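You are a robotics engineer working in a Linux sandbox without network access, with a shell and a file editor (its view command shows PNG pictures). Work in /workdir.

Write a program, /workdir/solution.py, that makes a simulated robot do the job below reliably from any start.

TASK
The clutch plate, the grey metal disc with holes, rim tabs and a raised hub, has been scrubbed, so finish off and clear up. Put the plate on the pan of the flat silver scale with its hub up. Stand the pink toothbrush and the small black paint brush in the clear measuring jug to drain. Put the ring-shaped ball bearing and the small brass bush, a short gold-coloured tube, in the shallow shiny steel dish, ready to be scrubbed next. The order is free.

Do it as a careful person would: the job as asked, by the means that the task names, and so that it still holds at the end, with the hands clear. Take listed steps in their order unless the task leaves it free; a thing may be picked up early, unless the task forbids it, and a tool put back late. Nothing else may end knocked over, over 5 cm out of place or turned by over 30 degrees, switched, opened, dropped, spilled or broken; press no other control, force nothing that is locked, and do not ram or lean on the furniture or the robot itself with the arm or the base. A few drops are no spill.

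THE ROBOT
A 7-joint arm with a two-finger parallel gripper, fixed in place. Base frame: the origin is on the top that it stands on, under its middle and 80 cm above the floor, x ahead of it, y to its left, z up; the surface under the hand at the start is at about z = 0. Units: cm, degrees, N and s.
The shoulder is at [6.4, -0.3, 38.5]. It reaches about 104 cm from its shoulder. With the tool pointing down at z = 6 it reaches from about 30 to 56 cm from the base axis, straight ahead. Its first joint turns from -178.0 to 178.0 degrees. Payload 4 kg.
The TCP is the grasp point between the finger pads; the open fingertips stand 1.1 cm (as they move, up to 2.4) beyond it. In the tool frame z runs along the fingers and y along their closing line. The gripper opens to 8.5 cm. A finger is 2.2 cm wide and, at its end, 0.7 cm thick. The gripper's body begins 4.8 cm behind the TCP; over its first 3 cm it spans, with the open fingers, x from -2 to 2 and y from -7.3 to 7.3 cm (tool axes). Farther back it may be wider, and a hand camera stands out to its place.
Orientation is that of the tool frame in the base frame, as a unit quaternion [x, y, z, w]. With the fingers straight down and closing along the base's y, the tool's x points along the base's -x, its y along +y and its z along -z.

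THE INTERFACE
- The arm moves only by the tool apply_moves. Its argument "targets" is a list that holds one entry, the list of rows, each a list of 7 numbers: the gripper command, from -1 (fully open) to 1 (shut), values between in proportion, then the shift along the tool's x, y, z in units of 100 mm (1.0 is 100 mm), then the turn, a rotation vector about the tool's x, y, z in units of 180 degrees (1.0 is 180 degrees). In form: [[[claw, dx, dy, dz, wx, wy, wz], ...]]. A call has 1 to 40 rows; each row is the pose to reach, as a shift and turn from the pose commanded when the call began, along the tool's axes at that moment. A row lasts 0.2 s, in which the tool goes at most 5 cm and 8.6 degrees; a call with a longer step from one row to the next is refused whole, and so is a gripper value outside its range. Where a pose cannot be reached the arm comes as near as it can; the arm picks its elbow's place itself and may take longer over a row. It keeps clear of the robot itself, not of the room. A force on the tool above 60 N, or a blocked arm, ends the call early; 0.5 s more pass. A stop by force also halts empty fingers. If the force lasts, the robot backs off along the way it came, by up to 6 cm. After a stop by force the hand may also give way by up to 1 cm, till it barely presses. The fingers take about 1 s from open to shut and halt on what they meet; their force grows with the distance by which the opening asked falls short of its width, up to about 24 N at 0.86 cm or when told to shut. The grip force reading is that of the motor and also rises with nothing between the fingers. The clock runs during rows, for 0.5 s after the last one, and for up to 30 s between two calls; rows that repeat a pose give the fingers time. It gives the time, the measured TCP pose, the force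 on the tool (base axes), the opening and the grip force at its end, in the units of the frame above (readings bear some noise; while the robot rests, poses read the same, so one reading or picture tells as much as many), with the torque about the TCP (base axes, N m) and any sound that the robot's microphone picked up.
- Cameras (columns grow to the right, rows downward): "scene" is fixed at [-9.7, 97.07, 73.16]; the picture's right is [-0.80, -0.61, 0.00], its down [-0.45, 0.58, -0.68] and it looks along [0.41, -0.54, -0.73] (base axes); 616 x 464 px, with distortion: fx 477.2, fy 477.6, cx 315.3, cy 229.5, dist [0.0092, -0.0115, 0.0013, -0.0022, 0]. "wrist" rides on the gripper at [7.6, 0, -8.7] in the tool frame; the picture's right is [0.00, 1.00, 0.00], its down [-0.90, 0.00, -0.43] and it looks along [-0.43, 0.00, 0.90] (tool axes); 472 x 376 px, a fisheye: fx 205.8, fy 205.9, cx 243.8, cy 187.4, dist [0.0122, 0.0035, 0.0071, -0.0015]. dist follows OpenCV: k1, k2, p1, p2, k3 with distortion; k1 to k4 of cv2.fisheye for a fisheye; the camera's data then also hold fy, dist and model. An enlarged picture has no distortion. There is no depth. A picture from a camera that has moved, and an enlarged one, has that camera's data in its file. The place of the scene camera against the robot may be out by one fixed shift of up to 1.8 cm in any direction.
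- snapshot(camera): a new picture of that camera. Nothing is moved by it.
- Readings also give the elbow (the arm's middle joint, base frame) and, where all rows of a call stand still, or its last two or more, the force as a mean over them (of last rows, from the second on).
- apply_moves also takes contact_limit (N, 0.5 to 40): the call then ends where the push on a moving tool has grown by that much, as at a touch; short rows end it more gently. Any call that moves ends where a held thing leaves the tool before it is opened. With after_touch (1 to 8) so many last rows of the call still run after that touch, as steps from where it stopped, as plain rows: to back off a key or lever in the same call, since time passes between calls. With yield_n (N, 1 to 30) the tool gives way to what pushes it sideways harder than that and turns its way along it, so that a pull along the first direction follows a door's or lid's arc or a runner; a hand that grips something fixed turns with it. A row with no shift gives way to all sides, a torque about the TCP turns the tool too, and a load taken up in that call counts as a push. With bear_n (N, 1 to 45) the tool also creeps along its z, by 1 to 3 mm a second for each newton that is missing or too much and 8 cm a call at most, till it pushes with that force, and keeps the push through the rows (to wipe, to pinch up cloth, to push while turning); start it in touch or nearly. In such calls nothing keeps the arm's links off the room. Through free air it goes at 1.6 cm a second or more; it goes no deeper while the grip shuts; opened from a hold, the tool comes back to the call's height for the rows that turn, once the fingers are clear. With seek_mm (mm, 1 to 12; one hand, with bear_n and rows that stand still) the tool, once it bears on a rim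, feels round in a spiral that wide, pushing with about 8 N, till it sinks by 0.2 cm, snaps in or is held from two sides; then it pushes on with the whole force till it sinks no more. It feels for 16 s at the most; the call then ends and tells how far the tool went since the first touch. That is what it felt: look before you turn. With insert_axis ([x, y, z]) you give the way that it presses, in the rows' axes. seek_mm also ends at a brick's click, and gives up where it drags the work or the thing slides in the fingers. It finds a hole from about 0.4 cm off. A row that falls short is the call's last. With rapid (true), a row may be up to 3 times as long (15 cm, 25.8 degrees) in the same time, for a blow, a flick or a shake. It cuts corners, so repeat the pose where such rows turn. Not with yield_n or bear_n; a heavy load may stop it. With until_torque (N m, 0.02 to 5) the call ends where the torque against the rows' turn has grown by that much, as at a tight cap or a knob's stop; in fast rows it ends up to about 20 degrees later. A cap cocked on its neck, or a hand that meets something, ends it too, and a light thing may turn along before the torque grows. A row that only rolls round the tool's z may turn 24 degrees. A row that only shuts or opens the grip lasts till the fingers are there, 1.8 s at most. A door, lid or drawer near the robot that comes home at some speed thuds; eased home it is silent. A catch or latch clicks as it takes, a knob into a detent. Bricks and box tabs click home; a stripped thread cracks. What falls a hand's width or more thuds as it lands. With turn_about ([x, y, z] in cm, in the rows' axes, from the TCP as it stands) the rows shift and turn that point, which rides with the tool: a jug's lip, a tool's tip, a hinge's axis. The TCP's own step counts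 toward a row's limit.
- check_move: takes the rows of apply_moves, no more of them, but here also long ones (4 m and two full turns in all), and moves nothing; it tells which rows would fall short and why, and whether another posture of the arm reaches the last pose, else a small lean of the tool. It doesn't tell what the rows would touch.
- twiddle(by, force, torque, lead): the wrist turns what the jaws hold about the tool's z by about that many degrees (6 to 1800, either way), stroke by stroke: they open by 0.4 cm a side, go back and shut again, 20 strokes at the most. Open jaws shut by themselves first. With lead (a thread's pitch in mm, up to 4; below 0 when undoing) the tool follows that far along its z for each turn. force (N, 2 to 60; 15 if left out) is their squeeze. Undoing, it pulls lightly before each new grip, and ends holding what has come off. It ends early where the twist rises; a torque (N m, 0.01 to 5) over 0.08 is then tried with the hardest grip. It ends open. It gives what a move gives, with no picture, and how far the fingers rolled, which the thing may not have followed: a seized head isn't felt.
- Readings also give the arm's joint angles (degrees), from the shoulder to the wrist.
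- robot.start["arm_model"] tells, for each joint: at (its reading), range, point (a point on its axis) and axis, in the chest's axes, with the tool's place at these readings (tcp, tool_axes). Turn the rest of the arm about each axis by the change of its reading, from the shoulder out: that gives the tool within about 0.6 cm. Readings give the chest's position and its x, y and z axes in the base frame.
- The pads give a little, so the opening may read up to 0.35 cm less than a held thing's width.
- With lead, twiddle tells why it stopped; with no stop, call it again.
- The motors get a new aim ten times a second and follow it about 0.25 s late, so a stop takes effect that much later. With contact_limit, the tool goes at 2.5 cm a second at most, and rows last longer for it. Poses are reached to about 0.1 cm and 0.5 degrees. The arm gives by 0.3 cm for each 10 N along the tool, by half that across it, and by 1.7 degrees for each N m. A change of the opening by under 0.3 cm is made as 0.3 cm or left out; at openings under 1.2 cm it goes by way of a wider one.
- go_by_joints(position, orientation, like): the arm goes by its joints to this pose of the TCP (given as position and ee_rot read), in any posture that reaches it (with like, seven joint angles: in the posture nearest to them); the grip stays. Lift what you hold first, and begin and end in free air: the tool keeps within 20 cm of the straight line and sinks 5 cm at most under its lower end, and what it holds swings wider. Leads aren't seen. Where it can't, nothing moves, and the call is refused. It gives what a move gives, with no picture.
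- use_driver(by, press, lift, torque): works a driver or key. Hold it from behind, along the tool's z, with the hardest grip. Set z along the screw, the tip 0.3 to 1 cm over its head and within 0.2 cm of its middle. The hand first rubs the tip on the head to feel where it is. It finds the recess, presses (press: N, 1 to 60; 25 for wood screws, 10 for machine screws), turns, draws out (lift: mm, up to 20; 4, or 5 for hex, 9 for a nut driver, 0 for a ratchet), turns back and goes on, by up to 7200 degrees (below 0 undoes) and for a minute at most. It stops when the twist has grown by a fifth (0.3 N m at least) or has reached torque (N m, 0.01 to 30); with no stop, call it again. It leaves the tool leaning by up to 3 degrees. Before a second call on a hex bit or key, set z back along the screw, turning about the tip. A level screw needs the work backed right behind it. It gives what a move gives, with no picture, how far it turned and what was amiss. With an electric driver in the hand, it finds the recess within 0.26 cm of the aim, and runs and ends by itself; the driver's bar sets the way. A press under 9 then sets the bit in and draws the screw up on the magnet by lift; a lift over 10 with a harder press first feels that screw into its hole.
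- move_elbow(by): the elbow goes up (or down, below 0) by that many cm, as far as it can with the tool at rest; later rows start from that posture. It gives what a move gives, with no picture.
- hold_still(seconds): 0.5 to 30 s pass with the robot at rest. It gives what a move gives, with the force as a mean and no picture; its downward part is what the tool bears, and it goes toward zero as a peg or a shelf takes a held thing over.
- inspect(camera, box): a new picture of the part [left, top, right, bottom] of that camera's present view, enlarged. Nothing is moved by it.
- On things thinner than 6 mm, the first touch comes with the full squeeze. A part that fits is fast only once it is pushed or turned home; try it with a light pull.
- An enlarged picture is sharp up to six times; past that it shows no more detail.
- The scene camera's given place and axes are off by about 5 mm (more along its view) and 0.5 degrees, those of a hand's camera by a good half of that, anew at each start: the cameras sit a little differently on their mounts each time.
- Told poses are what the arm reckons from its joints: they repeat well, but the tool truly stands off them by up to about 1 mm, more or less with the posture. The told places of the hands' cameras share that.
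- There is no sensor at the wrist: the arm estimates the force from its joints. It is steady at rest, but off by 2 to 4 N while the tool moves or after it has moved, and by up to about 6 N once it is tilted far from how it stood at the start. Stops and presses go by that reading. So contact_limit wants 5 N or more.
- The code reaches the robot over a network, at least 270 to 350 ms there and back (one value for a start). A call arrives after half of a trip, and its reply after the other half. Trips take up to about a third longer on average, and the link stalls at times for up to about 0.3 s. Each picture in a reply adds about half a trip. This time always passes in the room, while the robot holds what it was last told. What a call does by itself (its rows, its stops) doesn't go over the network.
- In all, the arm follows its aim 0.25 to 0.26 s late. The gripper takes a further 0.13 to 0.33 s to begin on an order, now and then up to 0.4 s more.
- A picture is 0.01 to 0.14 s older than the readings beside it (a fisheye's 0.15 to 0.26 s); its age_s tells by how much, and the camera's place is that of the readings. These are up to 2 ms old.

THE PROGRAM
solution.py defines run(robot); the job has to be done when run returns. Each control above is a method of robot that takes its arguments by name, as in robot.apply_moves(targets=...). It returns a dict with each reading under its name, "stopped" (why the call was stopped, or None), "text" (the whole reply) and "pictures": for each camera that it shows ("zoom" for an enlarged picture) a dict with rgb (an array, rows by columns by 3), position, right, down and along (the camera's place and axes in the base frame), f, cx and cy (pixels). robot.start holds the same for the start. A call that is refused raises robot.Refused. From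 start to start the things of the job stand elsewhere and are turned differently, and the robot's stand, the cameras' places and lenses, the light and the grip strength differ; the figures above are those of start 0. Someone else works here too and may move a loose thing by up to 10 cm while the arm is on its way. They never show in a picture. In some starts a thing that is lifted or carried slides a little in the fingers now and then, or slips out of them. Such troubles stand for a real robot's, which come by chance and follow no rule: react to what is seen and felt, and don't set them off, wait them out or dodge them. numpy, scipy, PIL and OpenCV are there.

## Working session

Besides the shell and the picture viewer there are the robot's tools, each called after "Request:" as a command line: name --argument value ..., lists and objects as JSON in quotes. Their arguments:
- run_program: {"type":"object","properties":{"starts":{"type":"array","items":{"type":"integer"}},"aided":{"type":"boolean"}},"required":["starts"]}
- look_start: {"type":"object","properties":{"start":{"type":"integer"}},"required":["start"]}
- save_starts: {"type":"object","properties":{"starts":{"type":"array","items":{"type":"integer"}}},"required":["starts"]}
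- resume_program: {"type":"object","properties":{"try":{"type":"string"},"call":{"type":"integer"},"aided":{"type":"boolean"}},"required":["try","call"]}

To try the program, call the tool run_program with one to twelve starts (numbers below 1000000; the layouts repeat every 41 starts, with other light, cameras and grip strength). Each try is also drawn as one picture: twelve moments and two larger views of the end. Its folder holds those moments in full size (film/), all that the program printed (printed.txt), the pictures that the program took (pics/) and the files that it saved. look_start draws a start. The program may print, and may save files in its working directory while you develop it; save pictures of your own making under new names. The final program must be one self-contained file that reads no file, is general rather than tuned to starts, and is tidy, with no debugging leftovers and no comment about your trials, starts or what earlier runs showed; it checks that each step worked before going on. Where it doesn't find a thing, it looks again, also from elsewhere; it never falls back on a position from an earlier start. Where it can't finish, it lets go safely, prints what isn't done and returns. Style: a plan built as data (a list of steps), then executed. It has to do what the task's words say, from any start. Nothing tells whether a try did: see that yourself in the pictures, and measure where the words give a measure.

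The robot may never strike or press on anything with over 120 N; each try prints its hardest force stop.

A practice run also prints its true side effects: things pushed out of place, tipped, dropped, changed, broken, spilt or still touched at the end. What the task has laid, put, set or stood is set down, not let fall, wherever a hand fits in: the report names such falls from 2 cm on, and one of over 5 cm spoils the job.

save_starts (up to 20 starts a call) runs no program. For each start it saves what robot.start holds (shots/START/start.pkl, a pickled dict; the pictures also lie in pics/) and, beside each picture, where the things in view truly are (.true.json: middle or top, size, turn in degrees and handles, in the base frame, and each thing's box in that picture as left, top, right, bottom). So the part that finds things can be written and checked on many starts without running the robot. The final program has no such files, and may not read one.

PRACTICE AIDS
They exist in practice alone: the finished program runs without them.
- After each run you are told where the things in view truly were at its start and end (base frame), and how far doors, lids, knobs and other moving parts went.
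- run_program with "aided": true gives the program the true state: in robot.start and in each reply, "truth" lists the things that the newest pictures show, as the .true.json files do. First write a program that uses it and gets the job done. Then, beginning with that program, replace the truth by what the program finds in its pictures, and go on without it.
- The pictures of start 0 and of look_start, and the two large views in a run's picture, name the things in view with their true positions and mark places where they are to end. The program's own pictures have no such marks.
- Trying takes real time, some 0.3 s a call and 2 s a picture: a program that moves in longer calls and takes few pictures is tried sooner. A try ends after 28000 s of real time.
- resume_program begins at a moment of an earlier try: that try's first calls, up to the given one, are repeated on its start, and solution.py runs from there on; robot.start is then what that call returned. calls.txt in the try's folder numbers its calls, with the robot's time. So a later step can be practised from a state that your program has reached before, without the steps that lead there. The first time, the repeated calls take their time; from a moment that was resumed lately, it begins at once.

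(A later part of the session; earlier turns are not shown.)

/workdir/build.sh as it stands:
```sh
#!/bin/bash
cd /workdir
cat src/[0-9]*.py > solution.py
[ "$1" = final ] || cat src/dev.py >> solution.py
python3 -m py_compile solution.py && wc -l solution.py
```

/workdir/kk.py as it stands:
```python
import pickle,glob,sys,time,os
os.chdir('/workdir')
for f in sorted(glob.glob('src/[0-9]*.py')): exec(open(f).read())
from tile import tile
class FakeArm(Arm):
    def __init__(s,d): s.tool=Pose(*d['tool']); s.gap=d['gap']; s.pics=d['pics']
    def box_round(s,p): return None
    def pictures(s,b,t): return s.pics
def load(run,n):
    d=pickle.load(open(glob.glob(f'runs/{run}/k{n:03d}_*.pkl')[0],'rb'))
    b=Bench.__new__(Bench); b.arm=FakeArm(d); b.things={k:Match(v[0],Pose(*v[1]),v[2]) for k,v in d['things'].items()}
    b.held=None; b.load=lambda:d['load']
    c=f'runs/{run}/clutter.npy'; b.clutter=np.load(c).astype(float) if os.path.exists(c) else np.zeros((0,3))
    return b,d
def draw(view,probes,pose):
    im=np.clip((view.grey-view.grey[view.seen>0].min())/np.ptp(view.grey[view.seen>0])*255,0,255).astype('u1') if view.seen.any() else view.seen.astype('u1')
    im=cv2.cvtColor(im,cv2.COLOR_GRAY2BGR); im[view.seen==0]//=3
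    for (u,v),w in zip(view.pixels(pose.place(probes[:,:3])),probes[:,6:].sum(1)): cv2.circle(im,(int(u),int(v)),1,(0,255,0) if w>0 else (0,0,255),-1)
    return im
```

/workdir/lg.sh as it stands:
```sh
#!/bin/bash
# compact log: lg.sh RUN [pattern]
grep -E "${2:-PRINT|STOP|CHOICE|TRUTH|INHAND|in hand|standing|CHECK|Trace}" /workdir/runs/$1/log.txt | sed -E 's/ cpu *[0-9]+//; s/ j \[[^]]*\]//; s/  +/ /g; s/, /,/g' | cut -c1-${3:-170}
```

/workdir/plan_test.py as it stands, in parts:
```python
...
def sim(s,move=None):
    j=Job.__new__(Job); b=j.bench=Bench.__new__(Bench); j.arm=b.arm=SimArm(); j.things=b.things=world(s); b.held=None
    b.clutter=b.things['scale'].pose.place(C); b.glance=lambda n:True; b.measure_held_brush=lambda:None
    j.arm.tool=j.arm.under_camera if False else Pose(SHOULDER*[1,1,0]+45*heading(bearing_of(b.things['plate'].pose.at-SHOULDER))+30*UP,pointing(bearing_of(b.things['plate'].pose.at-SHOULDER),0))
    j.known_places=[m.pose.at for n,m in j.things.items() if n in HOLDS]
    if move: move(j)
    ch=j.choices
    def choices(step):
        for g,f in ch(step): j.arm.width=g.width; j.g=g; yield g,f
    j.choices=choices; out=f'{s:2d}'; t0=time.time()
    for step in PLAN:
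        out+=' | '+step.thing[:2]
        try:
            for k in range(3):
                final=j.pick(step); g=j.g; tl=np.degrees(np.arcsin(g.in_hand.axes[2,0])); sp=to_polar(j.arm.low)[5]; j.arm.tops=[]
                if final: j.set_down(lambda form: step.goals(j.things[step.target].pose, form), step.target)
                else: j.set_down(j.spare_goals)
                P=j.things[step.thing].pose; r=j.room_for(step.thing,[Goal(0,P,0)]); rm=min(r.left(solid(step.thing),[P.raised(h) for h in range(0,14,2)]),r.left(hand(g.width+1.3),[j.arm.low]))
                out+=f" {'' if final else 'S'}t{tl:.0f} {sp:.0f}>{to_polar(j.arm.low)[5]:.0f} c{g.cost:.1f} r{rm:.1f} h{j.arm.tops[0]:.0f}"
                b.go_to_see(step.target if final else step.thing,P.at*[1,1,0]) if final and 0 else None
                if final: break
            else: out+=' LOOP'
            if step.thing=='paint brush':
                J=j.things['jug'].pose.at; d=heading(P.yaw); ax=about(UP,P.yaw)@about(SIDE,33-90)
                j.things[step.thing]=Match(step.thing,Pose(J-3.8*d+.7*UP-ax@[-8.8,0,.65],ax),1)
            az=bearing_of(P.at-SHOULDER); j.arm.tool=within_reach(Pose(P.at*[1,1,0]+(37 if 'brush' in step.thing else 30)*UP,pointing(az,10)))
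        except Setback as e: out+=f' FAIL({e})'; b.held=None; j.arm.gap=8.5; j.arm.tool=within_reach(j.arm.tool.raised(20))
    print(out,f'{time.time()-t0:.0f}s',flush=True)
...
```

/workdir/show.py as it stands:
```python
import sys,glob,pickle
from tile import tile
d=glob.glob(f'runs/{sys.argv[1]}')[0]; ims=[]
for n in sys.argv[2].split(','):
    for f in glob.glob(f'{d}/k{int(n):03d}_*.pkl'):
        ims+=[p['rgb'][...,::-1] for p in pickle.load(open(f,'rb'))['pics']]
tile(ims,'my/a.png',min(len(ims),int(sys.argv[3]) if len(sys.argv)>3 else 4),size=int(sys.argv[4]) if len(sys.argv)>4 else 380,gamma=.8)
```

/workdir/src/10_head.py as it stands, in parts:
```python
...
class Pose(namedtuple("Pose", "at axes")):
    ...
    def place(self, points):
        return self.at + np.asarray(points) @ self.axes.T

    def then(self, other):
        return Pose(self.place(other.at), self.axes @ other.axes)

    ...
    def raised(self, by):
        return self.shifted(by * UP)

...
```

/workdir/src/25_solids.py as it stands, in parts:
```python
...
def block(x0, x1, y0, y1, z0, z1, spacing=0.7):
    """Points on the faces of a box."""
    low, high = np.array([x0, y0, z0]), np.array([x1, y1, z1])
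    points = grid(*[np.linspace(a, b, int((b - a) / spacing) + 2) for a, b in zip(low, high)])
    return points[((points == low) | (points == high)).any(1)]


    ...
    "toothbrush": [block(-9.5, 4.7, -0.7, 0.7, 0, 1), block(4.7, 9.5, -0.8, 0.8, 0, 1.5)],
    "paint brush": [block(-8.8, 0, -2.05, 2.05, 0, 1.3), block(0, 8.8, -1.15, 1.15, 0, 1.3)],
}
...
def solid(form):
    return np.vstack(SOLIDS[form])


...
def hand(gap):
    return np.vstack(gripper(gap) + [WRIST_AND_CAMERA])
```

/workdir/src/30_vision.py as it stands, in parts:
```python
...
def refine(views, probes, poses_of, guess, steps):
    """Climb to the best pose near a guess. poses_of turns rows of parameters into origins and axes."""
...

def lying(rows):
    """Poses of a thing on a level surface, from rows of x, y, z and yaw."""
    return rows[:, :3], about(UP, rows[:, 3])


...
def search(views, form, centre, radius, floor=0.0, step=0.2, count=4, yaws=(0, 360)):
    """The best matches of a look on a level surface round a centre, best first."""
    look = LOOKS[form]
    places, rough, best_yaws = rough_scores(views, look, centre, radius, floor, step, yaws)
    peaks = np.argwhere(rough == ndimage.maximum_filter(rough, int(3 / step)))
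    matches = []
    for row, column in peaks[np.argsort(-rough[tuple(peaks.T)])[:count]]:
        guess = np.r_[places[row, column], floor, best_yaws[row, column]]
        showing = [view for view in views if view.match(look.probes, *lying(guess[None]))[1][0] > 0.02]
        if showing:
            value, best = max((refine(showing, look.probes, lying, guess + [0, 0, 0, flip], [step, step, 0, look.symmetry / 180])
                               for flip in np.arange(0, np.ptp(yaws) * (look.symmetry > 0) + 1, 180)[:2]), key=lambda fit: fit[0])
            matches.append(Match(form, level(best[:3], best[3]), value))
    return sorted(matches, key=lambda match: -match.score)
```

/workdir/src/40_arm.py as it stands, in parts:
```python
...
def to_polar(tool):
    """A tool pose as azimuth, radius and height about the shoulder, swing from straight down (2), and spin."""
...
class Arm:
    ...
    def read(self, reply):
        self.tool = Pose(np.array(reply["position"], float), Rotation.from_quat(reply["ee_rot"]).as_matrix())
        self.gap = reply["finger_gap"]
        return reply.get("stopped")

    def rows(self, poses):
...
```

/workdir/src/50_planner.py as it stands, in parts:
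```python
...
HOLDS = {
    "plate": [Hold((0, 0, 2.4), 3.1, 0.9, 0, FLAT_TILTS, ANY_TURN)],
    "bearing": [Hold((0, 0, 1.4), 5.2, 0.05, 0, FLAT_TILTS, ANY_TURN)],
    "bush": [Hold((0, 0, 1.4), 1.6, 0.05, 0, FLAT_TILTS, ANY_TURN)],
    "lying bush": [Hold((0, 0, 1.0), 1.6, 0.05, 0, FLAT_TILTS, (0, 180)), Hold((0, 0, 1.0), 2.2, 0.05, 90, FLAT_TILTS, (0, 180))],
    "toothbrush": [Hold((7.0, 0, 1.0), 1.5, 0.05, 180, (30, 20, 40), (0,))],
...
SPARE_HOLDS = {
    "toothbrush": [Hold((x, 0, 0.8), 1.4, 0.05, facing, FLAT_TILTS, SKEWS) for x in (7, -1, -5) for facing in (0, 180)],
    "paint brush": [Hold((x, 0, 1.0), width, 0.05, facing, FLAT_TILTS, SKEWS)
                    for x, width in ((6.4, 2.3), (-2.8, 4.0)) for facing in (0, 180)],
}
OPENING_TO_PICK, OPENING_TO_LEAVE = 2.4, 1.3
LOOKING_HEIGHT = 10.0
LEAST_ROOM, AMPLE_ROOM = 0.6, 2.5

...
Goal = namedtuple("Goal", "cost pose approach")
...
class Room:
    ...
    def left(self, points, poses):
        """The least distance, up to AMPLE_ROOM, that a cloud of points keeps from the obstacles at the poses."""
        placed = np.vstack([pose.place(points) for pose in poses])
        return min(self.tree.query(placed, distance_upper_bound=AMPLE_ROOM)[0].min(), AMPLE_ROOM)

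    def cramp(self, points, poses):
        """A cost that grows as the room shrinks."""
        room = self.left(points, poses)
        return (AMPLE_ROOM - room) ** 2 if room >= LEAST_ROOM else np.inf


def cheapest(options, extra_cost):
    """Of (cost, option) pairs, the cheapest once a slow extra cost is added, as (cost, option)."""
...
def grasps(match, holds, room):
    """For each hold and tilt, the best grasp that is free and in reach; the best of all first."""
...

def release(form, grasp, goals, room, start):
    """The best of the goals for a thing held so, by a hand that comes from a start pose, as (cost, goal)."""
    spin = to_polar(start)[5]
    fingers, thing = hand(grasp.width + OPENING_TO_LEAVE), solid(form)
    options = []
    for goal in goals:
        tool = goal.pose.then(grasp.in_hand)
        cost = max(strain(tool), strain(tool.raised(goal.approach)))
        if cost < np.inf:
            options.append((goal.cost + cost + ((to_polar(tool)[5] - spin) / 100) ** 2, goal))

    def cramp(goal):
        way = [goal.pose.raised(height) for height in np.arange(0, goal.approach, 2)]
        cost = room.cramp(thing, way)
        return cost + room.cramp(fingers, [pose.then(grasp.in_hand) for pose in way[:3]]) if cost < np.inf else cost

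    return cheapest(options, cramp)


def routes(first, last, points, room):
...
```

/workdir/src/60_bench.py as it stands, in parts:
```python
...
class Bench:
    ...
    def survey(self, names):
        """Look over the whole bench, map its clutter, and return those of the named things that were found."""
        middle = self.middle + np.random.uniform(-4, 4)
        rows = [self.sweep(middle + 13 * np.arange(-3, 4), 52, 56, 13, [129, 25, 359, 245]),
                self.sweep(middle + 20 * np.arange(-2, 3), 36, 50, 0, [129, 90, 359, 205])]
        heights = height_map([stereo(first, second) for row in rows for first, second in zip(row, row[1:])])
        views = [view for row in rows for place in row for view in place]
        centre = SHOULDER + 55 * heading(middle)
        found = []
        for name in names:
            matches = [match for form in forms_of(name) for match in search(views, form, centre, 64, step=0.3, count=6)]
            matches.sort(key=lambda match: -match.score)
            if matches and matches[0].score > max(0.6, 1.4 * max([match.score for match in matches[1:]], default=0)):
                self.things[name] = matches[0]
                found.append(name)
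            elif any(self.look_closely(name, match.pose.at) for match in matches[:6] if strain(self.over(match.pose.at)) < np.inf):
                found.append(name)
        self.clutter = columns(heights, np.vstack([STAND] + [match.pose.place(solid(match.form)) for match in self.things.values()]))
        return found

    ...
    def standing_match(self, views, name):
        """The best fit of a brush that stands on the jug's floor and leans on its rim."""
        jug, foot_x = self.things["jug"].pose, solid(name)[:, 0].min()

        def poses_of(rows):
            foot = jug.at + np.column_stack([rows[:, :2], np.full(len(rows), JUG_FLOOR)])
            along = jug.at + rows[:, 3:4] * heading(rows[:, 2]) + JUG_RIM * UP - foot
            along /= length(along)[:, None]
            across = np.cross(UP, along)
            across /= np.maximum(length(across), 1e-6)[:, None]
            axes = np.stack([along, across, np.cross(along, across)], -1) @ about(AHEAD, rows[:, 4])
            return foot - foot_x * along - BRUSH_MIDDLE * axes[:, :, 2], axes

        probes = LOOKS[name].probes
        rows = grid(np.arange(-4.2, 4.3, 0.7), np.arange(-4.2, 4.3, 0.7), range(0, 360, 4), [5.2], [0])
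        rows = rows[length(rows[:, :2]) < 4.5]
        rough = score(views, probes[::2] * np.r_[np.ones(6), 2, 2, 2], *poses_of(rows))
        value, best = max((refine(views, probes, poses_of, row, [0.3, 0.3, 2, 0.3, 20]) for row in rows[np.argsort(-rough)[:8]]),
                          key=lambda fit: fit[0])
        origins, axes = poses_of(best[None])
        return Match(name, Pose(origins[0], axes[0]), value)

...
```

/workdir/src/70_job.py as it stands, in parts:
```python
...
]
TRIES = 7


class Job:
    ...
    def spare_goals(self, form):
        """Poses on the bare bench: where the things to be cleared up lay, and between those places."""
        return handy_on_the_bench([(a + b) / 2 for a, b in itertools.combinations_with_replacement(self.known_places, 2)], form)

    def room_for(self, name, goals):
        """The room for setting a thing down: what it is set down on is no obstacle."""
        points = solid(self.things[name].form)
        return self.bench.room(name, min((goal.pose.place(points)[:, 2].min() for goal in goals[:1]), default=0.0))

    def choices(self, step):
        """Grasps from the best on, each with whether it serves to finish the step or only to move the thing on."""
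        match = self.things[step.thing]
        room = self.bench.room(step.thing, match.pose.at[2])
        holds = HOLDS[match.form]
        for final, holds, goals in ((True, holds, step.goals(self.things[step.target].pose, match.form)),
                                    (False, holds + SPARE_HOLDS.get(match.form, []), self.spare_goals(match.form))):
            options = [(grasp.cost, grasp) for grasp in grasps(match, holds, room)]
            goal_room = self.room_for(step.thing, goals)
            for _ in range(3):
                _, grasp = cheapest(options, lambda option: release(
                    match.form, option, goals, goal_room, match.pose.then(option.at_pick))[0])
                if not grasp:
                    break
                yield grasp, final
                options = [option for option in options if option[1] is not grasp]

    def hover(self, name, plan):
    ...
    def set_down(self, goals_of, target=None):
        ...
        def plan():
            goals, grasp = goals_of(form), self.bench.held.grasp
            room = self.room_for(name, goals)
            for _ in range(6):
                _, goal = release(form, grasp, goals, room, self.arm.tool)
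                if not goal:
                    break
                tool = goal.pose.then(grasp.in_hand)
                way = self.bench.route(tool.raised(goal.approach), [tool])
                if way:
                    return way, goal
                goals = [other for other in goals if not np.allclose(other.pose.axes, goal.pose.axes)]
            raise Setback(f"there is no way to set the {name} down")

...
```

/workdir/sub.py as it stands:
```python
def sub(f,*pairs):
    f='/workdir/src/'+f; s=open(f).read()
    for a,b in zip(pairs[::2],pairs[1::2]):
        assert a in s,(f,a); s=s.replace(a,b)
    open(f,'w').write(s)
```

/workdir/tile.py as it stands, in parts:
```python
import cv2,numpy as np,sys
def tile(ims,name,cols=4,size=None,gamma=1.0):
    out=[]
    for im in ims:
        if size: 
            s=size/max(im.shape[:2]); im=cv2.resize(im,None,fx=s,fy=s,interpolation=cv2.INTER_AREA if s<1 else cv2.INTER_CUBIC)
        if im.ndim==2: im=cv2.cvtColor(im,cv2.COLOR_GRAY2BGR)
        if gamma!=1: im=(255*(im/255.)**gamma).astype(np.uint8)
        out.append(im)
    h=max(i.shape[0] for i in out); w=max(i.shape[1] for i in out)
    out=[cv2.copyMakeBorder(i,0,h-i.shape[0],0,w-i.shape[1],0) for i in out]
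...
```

```bash
cd /workdir && cp -r src src_bak1 && cat > e1.py <<'E'
from sub import sub
sub('25_solids.py',
'''    "paint brush": [block(-8.8, 0, -2.05, 2.05, 0, 1.3), block(0, 8.8, -1.15, 1.15, 0, 1.3)],''',
'''    "paint brush": [block(-8.8, -1.3, -2.05, 2.05, 0, 1.3), block(-1.3, 0.6, -1.5, 1.5, 0, 1.3), block(0.6, 8.8, -1.1, 1.1, 0, 1.3)],''')
sub('30_vision.py',
'''    matches = []
    for row, column in peaks''','''    flips = (0, 180) if look.symmetry and np.ptp(yaws) > 180 else (0,)
    steps = [step, step, 0, 2 if look.symmetry else 0]
    matches = []
    for row, column in peaks''',
'''            value, best = max((refine(showing, look.probes, lying, guess + [0, 0, 0, flip], [step, step, 0, look.symmetry / 180])
                               for flip in np.arange(0, np.ptp(yaws) * (look.symmetry > 0) + 1, 180)[:2]), key=lambda fit: fit[0])
''','''            value, best = refine_best(showing, look.probes, lying, [guess + [0, 0, 0, flip] for flip in flips], steps)
''',
'''def lying(rows):''','''def refine_best(views, probes, poses_of, guesses, steps):
    return max((refine(views, probes, poses_of, guess, steps) for guess in guesses), key=lambda fit: fit[0])


def lying(rows):''',
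'''    return sorted(matches, key=lambda match: -match.score)
''','''    return sorted(matches, key=lambda match: -match.score)

''')
sub('50_planner.py',
'LEAST_ROOM, AMPLE_ROOM = 0.6, 2.5','ROOM_FOR_HAND, ROOM_FOR_LOAD, AMPLE_ROOM = 0.6, 0.2, 2.5',
'''    def cramp(self, points, poses):
        """A cost that grows as the room shrinks."""
        room = self.left(points, poses)
        return (AMPLE_ROOM - room) ** 2 if room >= LEAST_ROOM else np.inf
''','''    def cramp(self, points, poses, least=ROOM_FOR_HAND):
        """A cost that grows as the room shrinks."""
        room = self.left(points, poses)
        return (AMPLE_ROOM - room) ** 2 / np.sqrt(room) if room >= least else np.inf
''',
'''def release(form, grasp, goals, room, start):
    """The best of the goals for a thing held so, by a hand that comes from a start pose, as (cost, goal)."""
    spin = to_polar(start)[5]
    fingers, thing = hand(grasp.width + OPENING_TO_LEAVE), solid(form)
''','''def free_goals(form, goals, room):
    """The goals to which a thing can be lowered, each the dearer the less room it has."""
    points = solid(form)
    costs = [room.cramp(points, [goal.pose.raised(height) for height in np.arange(0, goal.approach, 2)], ROOM_FOR_LOAD)
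             for goal in goals]
    return [goal._replace(cost=goal.cost + cost) for goal, cost in zip(goals, costs) if cost < np.inf]


def release(grasp, goals, room, start):
    """The best of the goals for a thing held so, by a hand that comes from a start pose, as (cost, goal)."""
    spin = to_polar(start)[5]
    fingers = hand(grasp.width + OPENING_TO_LEAVE)
''',
'''
    def cramp(goal):
        way = [goal.pose.raised(height) for height in np.arange(0, goal.approach, 2)]
        cost = room.cramp(thing, way)
        return cost + room.cramp(fingers, [pose.then(grasp.in_hand) for pose in way[:3]]) if cost < np.inf else cost

    return cheapest(options, cramp)
''','''    return cheapest(options, lambda goal: room.cramp(fingers, [goal.pose.raised(up).then(grasp.in_hand) for up in (0, 2, 4)]))
''')
sub('60_bench.py',
'''        value, best = max((refine(views, probes, poses_of, row, [0.3, 0.3, 2, 0.3, 20]) for row in rows[np.argsort(-rough)[:8]]),
                          key=lambda fit: fit[0])
''','''        value, best = refine_best(views, probes, poses_of, rows[np.argsort(-rough)[:8]], [0.3, 0.3, 2, 0.3, 20])
''',
'middle = self.middle + np.random.uniform(-4, 4)','middle = self.middle + (0, 4, -4)[self.searches.total() % 3]')
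sub('70_job.py',
'''    def room_for(self, name, goals):
        """The room for setting a thing down: what it is set down on is no obstacle."""
        points = solid(self.things[name].form)
        return self.bench.room(name, min((goal.pose.place(points)[:, 2].min() for goal in goals[:1]), default=0.0))

    def choices(self, step):
        """Grasps from the best on, each with whether it serves to finish the step or only to move the thing on."""
        match = self.things[step.thing]
        room = self.bench.room(step.thing, match.pose.at[2])
        holds = HOLDS[match.form]
        for final, holds, goals in ((True, holds, step.goals(self.things[step.target].pose, match.form)),
                                    (False, holds + SPARE_HOLDS.get(match.form, []), self.spare_goals(match.form))):
            options = [(grasp.cost, grasp) for grasp in grasps(match, holds, room)]
            goal_room = self.room_for(step.thing, goals)
            for _ in range(3):
                _, grasp = cheapest(options, lambda option: release(
                    match.form, option, goals, goal_room, match.pose.then(option.at_pick))[0])
                if not grasp:
                    break
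                yield grasp, final
                options = [option for option in options if option[1] is not grasp]
''','''    def sift(self, name, goals):
        """The free ones of a thing's goals, and the room there: what it is set down on is no obstacle."""
        form = self.things[name].form
        room = self.bench.room(name, goals[0].pose.place(solid(form))[:, 2].min() if goals else 0.0)
        return free_goals(form, goals, room), room

    def grasps_for(self, name, holds, goals):
        """The three best grasps by which a thing can be set down at one of the goals."""
        match = self.things[name]
        goals, room = self.sift(name, goals)
        options = grasps(match, holds, self.bench.room(name, match.pose.at[2]))[:8]
        costs = [grasp.cost + release(grasp, goals, room, match.pose.then(grasp.at_pick))[0] for grasp in options]
        return [options[i] for i in np.argsort(costs)[:3] if costs[i] < np.inf]

    def choices(self, step):
        """Grasps from the best on, each with whether it finishes the step or only moves the thing to a handier place."""
        form = self.things[step.thing].form
        direct = self.grasps_for(step.thing, HOLDS[form], step.goals(self.things[step.target].pose, form))
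        yield from ((grasp, True) for grasp in direct if grasp.cost < CRAMPED)
        bar = min((grasp.cost - 1 for grasp in direct), default=np.inf)
        spare = self.grasps_for(step.thing, HOLDS[form] + SPARE_HOLDS.get(form, []), self.spare_goals(form))
        yield from ((grasp, False) for grasp in spare if grasp.cost < bar and form in SPARE_HOLDS)
        yield from ((grasp, True) for grasp in direct if grasp.cost >= CRAMPED)
        yield from ((grasp, False) for grasp in spare)
''',
'''            goals, grasp = goals_of(form), self.bench.held.grasp
            room = self.room_for(name, goals)
''','''            goals, room = self.sift(name, goals_of(form))
            grasp = self.bench.held.grasp
''',
'release(form, grasp, goals, room, self.arm.tool)','release(grasp, goals, room, self.arm.tool)',
'TRIES = 7\n','TRIES = 7\nCRAMPED = 3.0\n')
s=open('/workdir/plan_test.py').read()
s=s.replace("r=j.room_for(step.thing,[Goal(0,P,0)])","r=j.sift(step.thing,[Goal(0,P,0)])[1]").replace("b.held=None\n","b.held=None\n",1)
open('/workdir/plan_test.py','w').write(s)
E
python3 e1.py && python3 --version && (python3 plan_test.py "[0,5,7]" & python3 plan_test.py "[1,8,2]"; wait)
```

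```text
Python 3.13.15Traceback (most recent call last):
  File "/workdir/plan_test.py", line 46, in <module>
    for s in eval(sys.argv[1]): sim(s)
                                ~~~^^^
  File "/workdir/plan_test.py", line 34, in sim
    P=j.things[step.thing].pose; r=j.sift(step.thing,[Goal(0,P,0)])[1]; rm=min(r.left(solid(step.thing),[P.raised(h) for h in range(0,14,2)]),r.left(hand(g.width+1.3),[j.arm.low]))
                                   ~~~~~~^^^^^^^^^^^^^^^^^^^^^^^^^^
  File "<string>", line 63, in sift
  File "<string>", line 90, in free_goals
  File "<string>", line 56, in cramp
  File "<string>", line 51, in left
    return _nx.concatenate(arrs, 0, dtype=dtype, casting=casting)
           ~~~~~~~~~~~~~~~^^^^^^^^^^^^^^^^^^^^^^^^^^^^^^^^^^^^^^^
ValueError: need at least one array to concatenate
Traceback (most recent call last):
  File "/workdir/plan_test.py", line 46, in <module>
    for s in eval(sys.argv[1]): sim(s)
                                ~~~^^^
  File "/workdir/plan_test.py", line 34, in sim
    P=j.things[step.thing].pose; r=j.sift(step.thing,[Goal(0,P,0)])[1]; rm=min(r.left(solid(step.thing),[P.raised(h) for h in range(0,14,2)]),r.left(hand(g.width+1.3),[j.arm.low]))
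                                   ~~~~~~^^^^^^^^^^^^^^^^^^^^^^^^^^
  File "<string>", line 63, in sift
  File "<string>", line 90, in free_goals
  File "<string>", line 56, in cramp
  File "<string>", line 51, in left
ValueError: need at least one array to concatenate
```

```bash
cd /workdir && sed -i 's/\[Goal(0,P,0)\]/[Goal(0,P,1)]/' plan_test.py && (python3 plan_test.py "[0,5,7]" & python3 plan_test.py "[1,8,2]"; wait)
```

```text
 1 | bu t10 2>-4 c0.2 r1.4 h8 | be t0 1>12 c0.0 r1.3 h8 | pl t18 -5>2 c0.5 r2.5 h8 | pa t20 79>93 c0.5 r1.5 h33 | to t40 -100>6 c0.7 r0.5 h35 23s
 0 | bu t10 -53>-6 c0.3 r1.3 h8 | be t0 -7>9 c0.0 r1.3 h8 | pl t10 -3>1 c0.2 r2.5 h7 | pa St10 33>121 c0.6 r2.5 h7 t30 -69>-41 c0.2 r2.2 h34 | to t40 -100>-103 c0.7 r0.4 h35 28s
 5 | bu t40 -51>2 c2.7 r1.6 h8 | be t40 -2>16 c2.6 r0.4 h8 | pl t40 0>3 c2.6 r2.5 h7 | pa t30 -39>-51 c0.1 r2.0 h34 | to t40 -101>39 c0.7 r0.5 h35 18s
 8 | bu t10 5>-2 c0.2 r1.4 h8 | be t0 1>13 c0.0 r1.3 h8 | pl t10 -5>3 c0.2 r2.5 h7 | pa St0 66>14 c0.3 r2.5 h5 t30 17>-20 c0.0 r2.2 h34 | to t40 -96>-84 c0.6 r0.4 h35 24s
 7 | bu t40 -83>-4 c3.5 r1.6 h19 | be t18 -6>12 c0.5 r0.9 h8 | pl t33 -4>1 c1.7 r2.5 h8 | pa t30 -13>-38 c0.0 r2.2 h34 | to t40 -102>-132 c0.7 r0.5 h35 16s
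 2 | bu t26 125>-4 c1.9 r1.4 h10 | be t18 4>11 c0.5 r0.9 h8 | pl t33 7>-2 c1.7 r2.5 h8 | pa St10 14>127 c0.4 r2.2 h7 t30 -54>-1 c0.1 r2.2 h34 | to t40 -107>-65 c0.7 r0.4 h35 26s
```

```bash
cd /workdir && ./build.sh
```

```text
1268 solution.py
```

Request:
run_program --starts '[1,3]' --aided true

```text
start 1: the program ran to its end; ended at 496 s after 278 calls; force stops 0; side effects: none; picture: runs/013_start1/film.png
truly, at the start (base frame, cm): clutch plate middle [63.2, 6.4, 1.7], turned 151.0 degrees; parts scale pan top [81.2, 17.8, 1.8], turned -135.0 degrees; toothbrush middle [53.7, -8.6, 0.7], turned 80.0 degrees; measuring jug middle [35.4, 0.6, 7.3], turned 55.0 degrees; oil brush middle [76.8, -7.2, 0.7], turned 68.0 degrees; ball bearing middle [41.2, 17.3, 0.8], turned 57.0 degrees; bolt dish middle [64.3, 38.8, 2.1], turned -43.0 degrees; brass bush middle [59.0, 19.3, 1.1], turned -98.0 degrees; 14 mm T wrench middle [67.0, -49.9, 21.1], turned -135.0 degrees; fan cowl middle [31.1, -31.1, 2.3], turned -105.0 degrees; exhaust stub middle [70.6, -35.4, 7.5], turned -135.0 degrees; woven sack middle [59.6, -61.6, 18.8], its own corners [[55.5, -23.9, 19.8], [23.5, -55.2, 10.1], [66.3, -97.9, 12.1], [100.5, -62.5, 16.0]], 89% lying open; 12 mm T wrench middle [70.1, -53.8, 20.3], turned -135.0 degrees; upturned crate middle [62.6, -60.4, 9.8], turned -135.0 degrees; 40 mm case bolt middle [29.4, -42.7, 0.7], turned -135.0 degrees
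truly, at the end (base frame, cm): clutch plate middle [81.1, 18.1, 3.5], turned 166.0 degrees; parts scale pan top [81.2, 17.8, 1.8], turned -135.0 degrees; toothbrush middle [33.8, 3.3, 9.8], turned 103.0 degrees; measuring jug middle [35.4, 0.6, 7.3], turned 55.0 degrees; oil brush middle [34.5, -3.4, 8.7], turned 91.0 degrees; ball bearing middle [62.7, 37.7, 2.2], turned 72.0 degrees; bolt dish middle [64.3, 38.8, 2.1], turned -43.0 degrees; brass bush middle [66.9, 40.9, 2.5], turned -84.0 degrees
truly, parts that move: parts scale tare button slides from 0 (shut) to 2 (open) mm: -0 at the start, -0 to -0 on the way, -0 at the end
Done: put the brass bush in the steel dish
Done: put the ball bearing in the steel dish
Done: put the clutch plate on the scale's pan, hub up
Done: stand the paint brush in the jug
Done: stand the toothbrush in the jug

start 3: the program ran to its end; ended at 525 s after 269 calls; force stops 0; side effects: none; picture: runs/013_start3/film.png
truly, at the start (base frame, cm): clutch plate middle [37.8, 36.2, 1.7], turned 131.0 degrees; parts scale pan top [44.8, 55.0, 1.8], turned -90.0 degrees; toothbrush middle [44.1, 16.9, 0.7], turned 125.0 degrees; measuring jug middle [29.0, 1.5, 7.3], turned -90.0 degrees; oil brush middle [58.1, 30.1, 0.7], turned -110.0 degrees; ball bearing middle [23.6, 17.7, 0.8], turned 171.0 degrees; bolt dish middle [18.4, 63.5, 2.1], turned -83.0 degrees; brass bush middle [18.1, 33.1, 1.1], turned 168.0 degrees; parts scale tare button middle [34.4, 49.5, 1.9], slid to -0.0 (shut 0.0, open 0.2)
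truly, at the end (base frame, cm): clutch plate middle [44.8, 54.9, 3.5], turned 130.0 degrees; parts scale pan top [44.8, 55.0, 1.8], turned -90.0 degrees; toothbrush middle [28.6, 3.3, 8.5], turned 156.0 degrees; measuring jug middle [29.0, 1.5, 7.3], turned -90.0 degrees; oil brush middle [26.3, 2.8, 8.7], turned 1.0 degrees; ball bearing middle [16.9, 65.1, 2.2], turned -113.0 degrees; bolt dish middle [18.4, 63.5, 2.1], turned -83.0 degrees; brass bush middle [17.8, 60.4, 2.5], turned 169.0 degrees
truly, parts that move: parts scale tare button slides from 0 (shut) to 2 (open) mm: -0 at the start, -0 to -0 on the way, -0 at the end
Done: put the brass bush in the steel dish
Done: put the ball bearing in the steel dish
Done: put the clutch plate on the scale's pan, hub up
Done: stand the paint brush in the jug
Done: stand the toothbrush in the jug
```

```bash
cd /workdir && ./lg.sh 013_start1; ./lg.sh 013_start3
```

```text
[ 81 129s] CHOICE bush final cost 0.16 tilt 10 at [-0.2,-0.1,2.7] width 1.6
[ 90 152s] move 4 [58.9,19.5,5.2] gap 1.6 42N Fz -1.0 INHAND [-0.21,-0.04,0.03] tilt 0/0
[ 92 155s] move 12 [66.7,40.8,8.5] gap 1.6 42N Fz -0.4 INHAND [-0.22,0.01,-0.06] tilt 0/0
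[ 97 159s] move 3 [66.8,40.9,8.4] gap 1.6 42N Fz -1.0 INHAND [-0.23,0.04,-0.01] tilt 0/0
[ 98 161s] move 7cl [66.9,40.8,6.0] gap 1.6 42N Fz 1.2 INHAND [-0.25,-0.07,-0.04] tilt 0/0
[ 99 164s] move 11cl [66.9,40.9,4.1] gap 1.6 42N Fz 1.4 INHAND [-0.18,0.01,-0.01] tilt 0/0
[100 166s] move 4 [66.8,40.9,4.0] gap 2.92 0N Fz -1.3 INHAND [-0.2,-0.09,0.13] tilt 0/0
[106 174s] CHOICE bearing final cost 0.00 tilt 0 at [0.0,0.0,2.2] width 5.2
[115 195s] move 4 [41.2,17.6,4.6] gap 5.21 41N Fz -1.3 INHAND [-0.24,0.0,0.03] tilt 0/0
[117 200s] move 13 [62.8,37.7,8.0] gap 5.21 41N Fz -0.4 INHAND [-0.21,-0.04,-0.01] tilt 0/0
[122 203s] move 3 [62.8,37.8,7.9] gap 5.21 40N Fz -1.1 INHAND [-0.23,-0.06,-0.05] tilt 0/0
[123 205s] move 7cl [62.9,37.8,5.5] gap 5.21 42N Fz -0.6 INHAND [-0.26,-0.01,-0.07] tilt 0/0
[124 208s] move 11cl [62.9,37.8,3.6] gap 5.21 41N Fz 1.4 INHAND [-0.29,-0.05,0.02] tilt 0/0
[125 210s] move 4 [62.9,37.8,3.6] gap 6.49 0N Fz 0.0 INHAND [-0.21,0.01,0.11] tilt 0/0
[131 218s] CHOICE plate final cost 0.52 tilt 18 at [-0.4,0.0,3.6] width 3.1
[140 237s] move 4 [62.9,6.7,6.0] gap 3.09 42N Fz -2.7 INHAND [-0.11,0.05,0.05] tilt 0/0
[142 241s] move 11 [80.8,18.0,7.6] gap 3.09 42N Fz -1.3 INHAND [-0.19,-0.04,0.01] tilt 0/0
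[147 245s] move 3 [80.8,18.0,7.4] gap 3.09 42N Fz -1.9 INHAND [-0.15,-0.05,0.01] tilt 0/0
[148 248s] move 11cl [80.9,18.1,5.3] gap 3.09 42N Fz -1.0 INHAND [-0.15,-0.03,0.05] tilt 0/0
[149 250s] move 4 [80.9,18.1,5.3] gap 4.41 0N Fz 0.5 INHAND [-0.15,-0.03,0.1] tilt 0/0
[158 258s] CHOICE paint brush final cost 0.47 tilt 20 at [7.0,0.0,2.8] width 2.3
[170 290s] move 4 [74.0,-13.5,5.2] gap 2.48 41N Fz 0.2 INHAND [0.02,0.18,0.01] tilt 0/0
[172 302s] move 13 [61.0,-7.9,26.5] gap 2.48 42N Fz -0.1 INHAND [-0.03,0.13,-0.08] tilt 26/25
[173 305s] move 13 [34.6,-1.0,33.3] gap 2.48 42N Fz -0.8 INHAND [-0.07,0.23,-0.01] tilt 77/77
[179 305s] in hand 19 (np.float64(0.49),[0.0,-0.15,0.0,1.5,-1.5])
[180 316s] move 3 [34.6,-1.0,33.2] gap 2.48 41N Fz -1.5 INHAND [-0.03,0.2,-0.21] tilt 78/77
[181 320s] move 17cl [34.5,-1.1,25.9] gap 2.48 42N Fz -1.8 INHAND [-0.02,0.13,-0.26] tilt 78/77
[182 324s] move 17cl [34.5,-1.1,18.6] gap 2.48 42N Fz 0.1 INHAND [-0.03,0.15,-0.25] tilt 78/77
[183 327s] move 11cl [34.5,-1.0,16.6] gap 2.48 42N Fz 0.8 INHAND [-0.05,0.12,-0.19] tilt 79/77
[184 329s] move 4 [34.6,-1.0,16.6] gap 3.76 0N Fz 1.2 INHAND [-0.17,0.11,-1.97] tilt 70/77
[199 354s] standing 21 paint brush 0.52 at [34.6,-3.7,8.5] yaw -85 lean 19 | err [0.06,-0.29] yaw 4 z 8.7 tilt 70
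[199 354s] CHOICE toothbrush final cost 0.49 tilt 30 at [8.0,0.0,2.8] width 1.5
[212 382s] move 4 [55.3,-0.6,5.3] gap 1.6 42N Fz -1.7 INHAND [-0.08,-0.0,-0.09] tilt 2/0
[214 390s] move 13 [49.4,0.3,29.5] gap 1.6 42N Fz -0.3 INHAND [-0.14,0.04,0.01] tilt 25/24
[215 393s] move 13 [34.2,1.6,34.8] gap 1.6 42N Fz 0.1 INHAND [-0.13,0.01,-0.01] tilt 85/85
[219 393s] in hand 24 (np.float64(0.86),[0.0,-0.15,0.0,0.0,0.0])
[220 399s] move 3 [34.2,1.1,34.8] gap 1.6 42N Fz 0.5 INHAND [-0.08,0.22,-0.03] tilt 85/85
[221 403s] move 17cl [34.2,1.1,27.6] gap 1.6 42N Fz 0.0 INHAND [-0.12,0.17,-0.07] tilt 85/85
[222 407s] move 17cl [34.2,1.2,20.2] gap 1.6 42N Fz -0.2 INHAND [-0.13,0.23,-0.01] tilt 85/85
[223 410s] move 10cl [34.2,1.1,18.3] gap 1.6 42N Fz 0.2 INHAND [-0.1,0.15,-0.06] tilt 85/85
[224 412s] move 4 [34.2,1.1,18.3] gap 2.96 0N Fz 0.3 INHAND [-0.24,0.54,-0.87] tilt 79/85
[239 437s] standing 26 toothbrush 0.64 at [34.1,4.6,9.6] yaw 103 lean 11 | err [0.33,1.31] yaw 0 z 9.8 tilt 79
[266 478s] standing 34 paint brush 0.48 at [34.6,-3.6,8.5] yaw -85 lean 19 | err [0.13,-0.16] yaw 4 z 8.7 tilt 70
[278 496s] standing 36 toothbrush 0.65 at [34.1,4.6,9.6] yaw 104 lean 11 | err [0.35,1.32] yaw 1 z 9.8 tilt 79
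[278 496s] PRINT Done: put the brass bush in the steel dish
[278 496s] PRINT Done: put the ball bearing in the steel dish
[278 496s] PRINT Done: put the clutch plate on the scale's pan,hub up
[278 496s] PRINT Done: stand the paint brush in the jug
[278 496s] PRINT Done: stand the toothbrush in the jug
[ 72 122s] CHOICE bush final cost 0.23 tilt -12 at [0.1,0.3,2.7] width 1.6
[ 81 147s] move 4 [18.4,33.4,5.2] gap 1.6 24N Fz -0.7 INHAND [-0.07,0.09,0.02] tilt 0/0
[ 83 151s] move 13 [18.0,60.8,8.4] gap 1.6 24N Fz -1.1 INHAND [-0.09,0.07,-0.11] tilt 0/0
[ 88 155s] move 3 [18.1,60.8,8.4] gap 1.6 24N Fz -1.5 INHAND [-0.04,0.1,-0.11] tilt 1/0
[ 89 157s] move 7cl [18.0,60.6,6.0] gap 1.6 24N Fz 1.7 INHAND [-0.06,0.05,-0.09] tilt 0/0
[ 90 160s] move 10cl [18.0,60.8,4.2] gap 1.6 24N Fz 3.1 INHAND [-0.11,0.08,-0.03] tilt 0/0
[ 91 162s] move 4 [18.0,60.8,4.0] gap 2.89 0N Fz 0.8 INHAND [-0.1,0.09,0.14] tilt 0/0
[ 97 170s] CHOICE bearing final cost 0.24 tilt -12 at [0.1,0.2,2.4] width 5.2
[106 192s] move 4 [23.9,17.8,4.9] gap 5.17 23N Fz -2.6 INHAND [-0.05,0.05,0.04] tilt 0/0
[108 198s] move 21 [16.8,65.0,8.2] gap 5.17 23N Fz -1.4 INHAND [0.01,0.1,-0.09] tilt 0/0
[113 202s] move 3 [16.9,65.3,8.0] gap 5.17 24N Fz -1.5 INHAND [0.04,0.09,-0.07] tilt 0/0
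[114 204s] move 7cl [16.8,65.3,5.8] gap 5.17 24N Fz -0.1 INHAND [0.01,0.12,-0.11] tilt 1/0
[115 207s] move 11cl [16.9,65.3,3.8] gap 5.17 24N Fz 2.1 INHAND [0.04,0.14,0.03] tilt 0/0
[116 209s] move 4 [16.9,65.3,3.7] gap 6.48 0N Fz 0.0 INHAND [0.06,0.08,0.17] tilt 0/0
[122 218s] CHOICE plate final cost 0.00 tilt 0 at [0.0,0.0,3.3] width 3.1
[131 238s] move 4 [37.9,36.1,5.7] gap 3.08 24N Fz -4.0 INHAND [-0.04,0.1,0.01] tilt 0/0
[133 242s] move 11 [45.0,55.1,7.2] gap 3.08 24N Fz -1.7 INHAND [-0.08,0.08,0.02] tilt 1/0
[138 246s] move 3 [44.9,54.8,7.2] gap 3.08 24N Fz -3.5 INHAND [-0.03,0.02,0.05] tilt 0/0
[139 249s] move 11cl [44.9,54.9,5.1] gap 3.08 23N Fz 0.3 INHAND [-0.02,0.08,-0.01] tilt 0/0
[140 251s] move 4 [44.9,54.9,5.0] gap 4.35 0N Fz 0.3 INHAND [-0.03,0.08,0.09] tilt 0/0
[149 259s] CHOICE paint brush STAGING cost 0.06 tilt 0 at [6.4,0.0,2.5] width 2.3
[158 288s] move 4 [60.2,36.0,5.0] gap 2.49 24N Fz -0.4 INHAND [0.03,0.12,-0.01] tilt 0/0
[160 292s] move 18 [42.1,35.0,5.0] gap 2.49 24N Fz -0.2 INHAND [0.14,0.03,-0.05] tilt 0/0
[161 294s] move 3 [41.9,34.9,5.0] gap 2.49 24N Fz 0.1 INHAND [0.1,0.09,-0.04] tilt 0/0
[162 297s] move 13cl [42.0,34.9,2.6] gap 2.49 24N Fz 3.9 INHAND [0.12,0.11,0.03] tilt 0/0
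[163 300s] move 4 [42.0,34.9,2.5] gap 3.8 0N Fz 0.8 INHAND [0.13,0.11,0.11] tilt 0/0
[165 304s] CHOICE paint brush final cost 0.18 tilt 30 at [7.4,0.0,2.8] width 2.3
[175 334s] move 4 [40.7,35.0,5.3] gap 2.49 24N Fz -2.0 INHAND [-0.12,-0.16,-0.04] tilt 0/0
[177 346s] move 22 [28.4,2.8,33.5] gap 2.49 23N Fz 0.0 INHAND [-0.24,-0.22,0.0] tilt 77/77
[181 346s] in hand 18 (np.float64(0.54),[0.0,0.15,0.0,1.5,1.5])
[182 352s] move 3 [28.3,2.9,33.5] gap 2.49 24N Fz 0.7 INHAND [-0.2,-0.18,-0.17] tilt 79/77
[183 356s] move 17cl [28.3,2.9,26.3] gap 2.49 24N Fz 0.7 INHAND [-0.18,-0.19,-0.26] tilt 79/77
[184 360s] move 17cl [28.4,2.9,18.9] gap 2.49 24N Fz -0.8 INHAND [-0.22,-0.16,-0.26] tilt 79/77
[185 363s] move 11cl [28.3,2.9,17.0] gap 2.49 23N Fz 4.5 INHAND [-0.15,-0.18,-0.25] tilt 79/77
[186 366s] move 4 [28.4,2.9,16.9] gap 3.76 0N Fz 1.7 INHAND [-0.17,-0.18,-1.71] tilt 69/77
[198 386s] standing 20 paint brush 0.49 at [25.7,2.9,8.4] yaw -178 lean 20 | err [-0.55,-0.03] yaw 1 z 8.7 tilt 69
[198 386s] CHOICE toothbrush final cost 0.40 tilt 30 at [8.0,0.0,2.8] width 1.5
[210 412s] move 4 [39.4,23.6,5.2] gap 1.6 24N Fz -1.3 INHAND [-0.2,0.08,-0.07] tilt 2/0
[212 419s] move 14 [38.7,15.0,29.8] gap 1.6 24N Fz -1.6 INHAND [-0.18,-0.02,-0.2] tilt 32/24
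[213 423s] move 13 [32.5,1.4,34.8] gap 1.6 24N Fz -0.7 INHAND [-0.28,-0.07,-0.11] tilt 85/85
[217 423s] in hand 23 (np.float64(0.88),[0.0,0.15,0.0,0.0,0.0])
[218 428s] move 3 [32.6,1.3,34.9] gap 1.6 24N Fz 0.1 INHAND [-0.27,-0.15,-0.15] tilt 85/85
[219 432s] move 17cl [32.7,1.5,27.6] gap 1.6 24N Fz 1.2 INHAND [-0.22,-0.22,-0.14] tilt 85/85
[220 437s] move 17cl [32.6,1.4,20.2] gap 1.6 24N Fz 1.2 INHAND [-0.25,-0.22,-0.15] tilt 85/85
[221 440s] move 10cl [32.7,1.4,18.3] gap 1.6 24N Fz 5.1 INHAND [-0.25,-0.22,-0.13] tilt 85/85
[222 442s] move 4 [32.8,1.4,18.2] gap 2.89 0N Fz 1.7 INHAND [-1.29,0.28,-3.32] tilt 56/85
[234 466s] standing 25 toothbrush 0.86 at [27.9,3.6,7.9] yaw 155 lean 34 | err [-0.68,0.3] yaw -1 z 8.5 tilt 56
[259 506s] standing 33 paint brush 0.43 at [23.5,2.0,9.1] yaw -119 lean 5 | err [-2.79,-0.77] yaw 60 z 8.7 tilt 69
[269 525s] standing 35 toothbrush 0.85 at [27.9,3.6,7.9] yaw 155 lean 34 | err [-0.65,0.31] yaw -1 z 8.5 tilt 56
[269 525s] PRINT Done: put the brass bush in the steel dish
[269 525s] PRINT Done: put the ball bearing in the steel dish
[269 525s] PRINT Done: put the clutch plate on the scale's pan,hub up
[269 525s] PRINT Done: stand the paint brush in the jug
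[269 525s] PRINT Done: stand the toothbrush in the jug
```

View /workdir/runs/013_start1/film.png

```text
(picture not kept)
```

```bash
cd /workdir && for r in 013_start1 013_start3; do ls -la --time-style=full-iso runs/$r | awk '{print $7,$9}' | sort | sed -n '2,4p;$p'; tail -1 runs/$r/log.txt; grep -c inspect runs/$r/calls.txt; done; head -5 runs/013_start1/calls.txt | cut -c1-200; ls runs/013_start1/pics | head -4; ls -la --time-style=full-iso runs/013_start1/pics | awk '{print $7,$9}' | sort | sed -n '2,4p;$p'; awk '{print $3}' runs/013_start1/calls.txt | sort | uniq -c | sort -rn | head; python3 show.py 013_start3 20,33,35 4 400
```

```text
00:00:00.000000000 calls.txt
00:00:00.000000000 film.png
17:36:26.739884127 solution.py
17:51:48.985437617 .
[278   496s cpu 148] PRINT Done: stand the toothbrush in the jug
125
00:00:00.000000000 calls.txt
00:00:00.000000000 film.png
17:36:50.341477974 ..
17:52:02.769436998 .
[269   525s cpu 145] PRINT Done: stand the toothbrush in the jug
107
1 0.2 s check_move
2 4.1 s apply_moves
3 7.7 s apply_moves
4 8.0 s inspect
5 8.5 s inspect
000_scene.json
000_scene.png
000_wrist.json
000_wrist.png
00:00:00.000000000 000_scene.json
00:00:00.000000000 000_scene.png
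00:00:00.000000000 000_wrist.json
17:51:48.985437617 ..
    278 s
```

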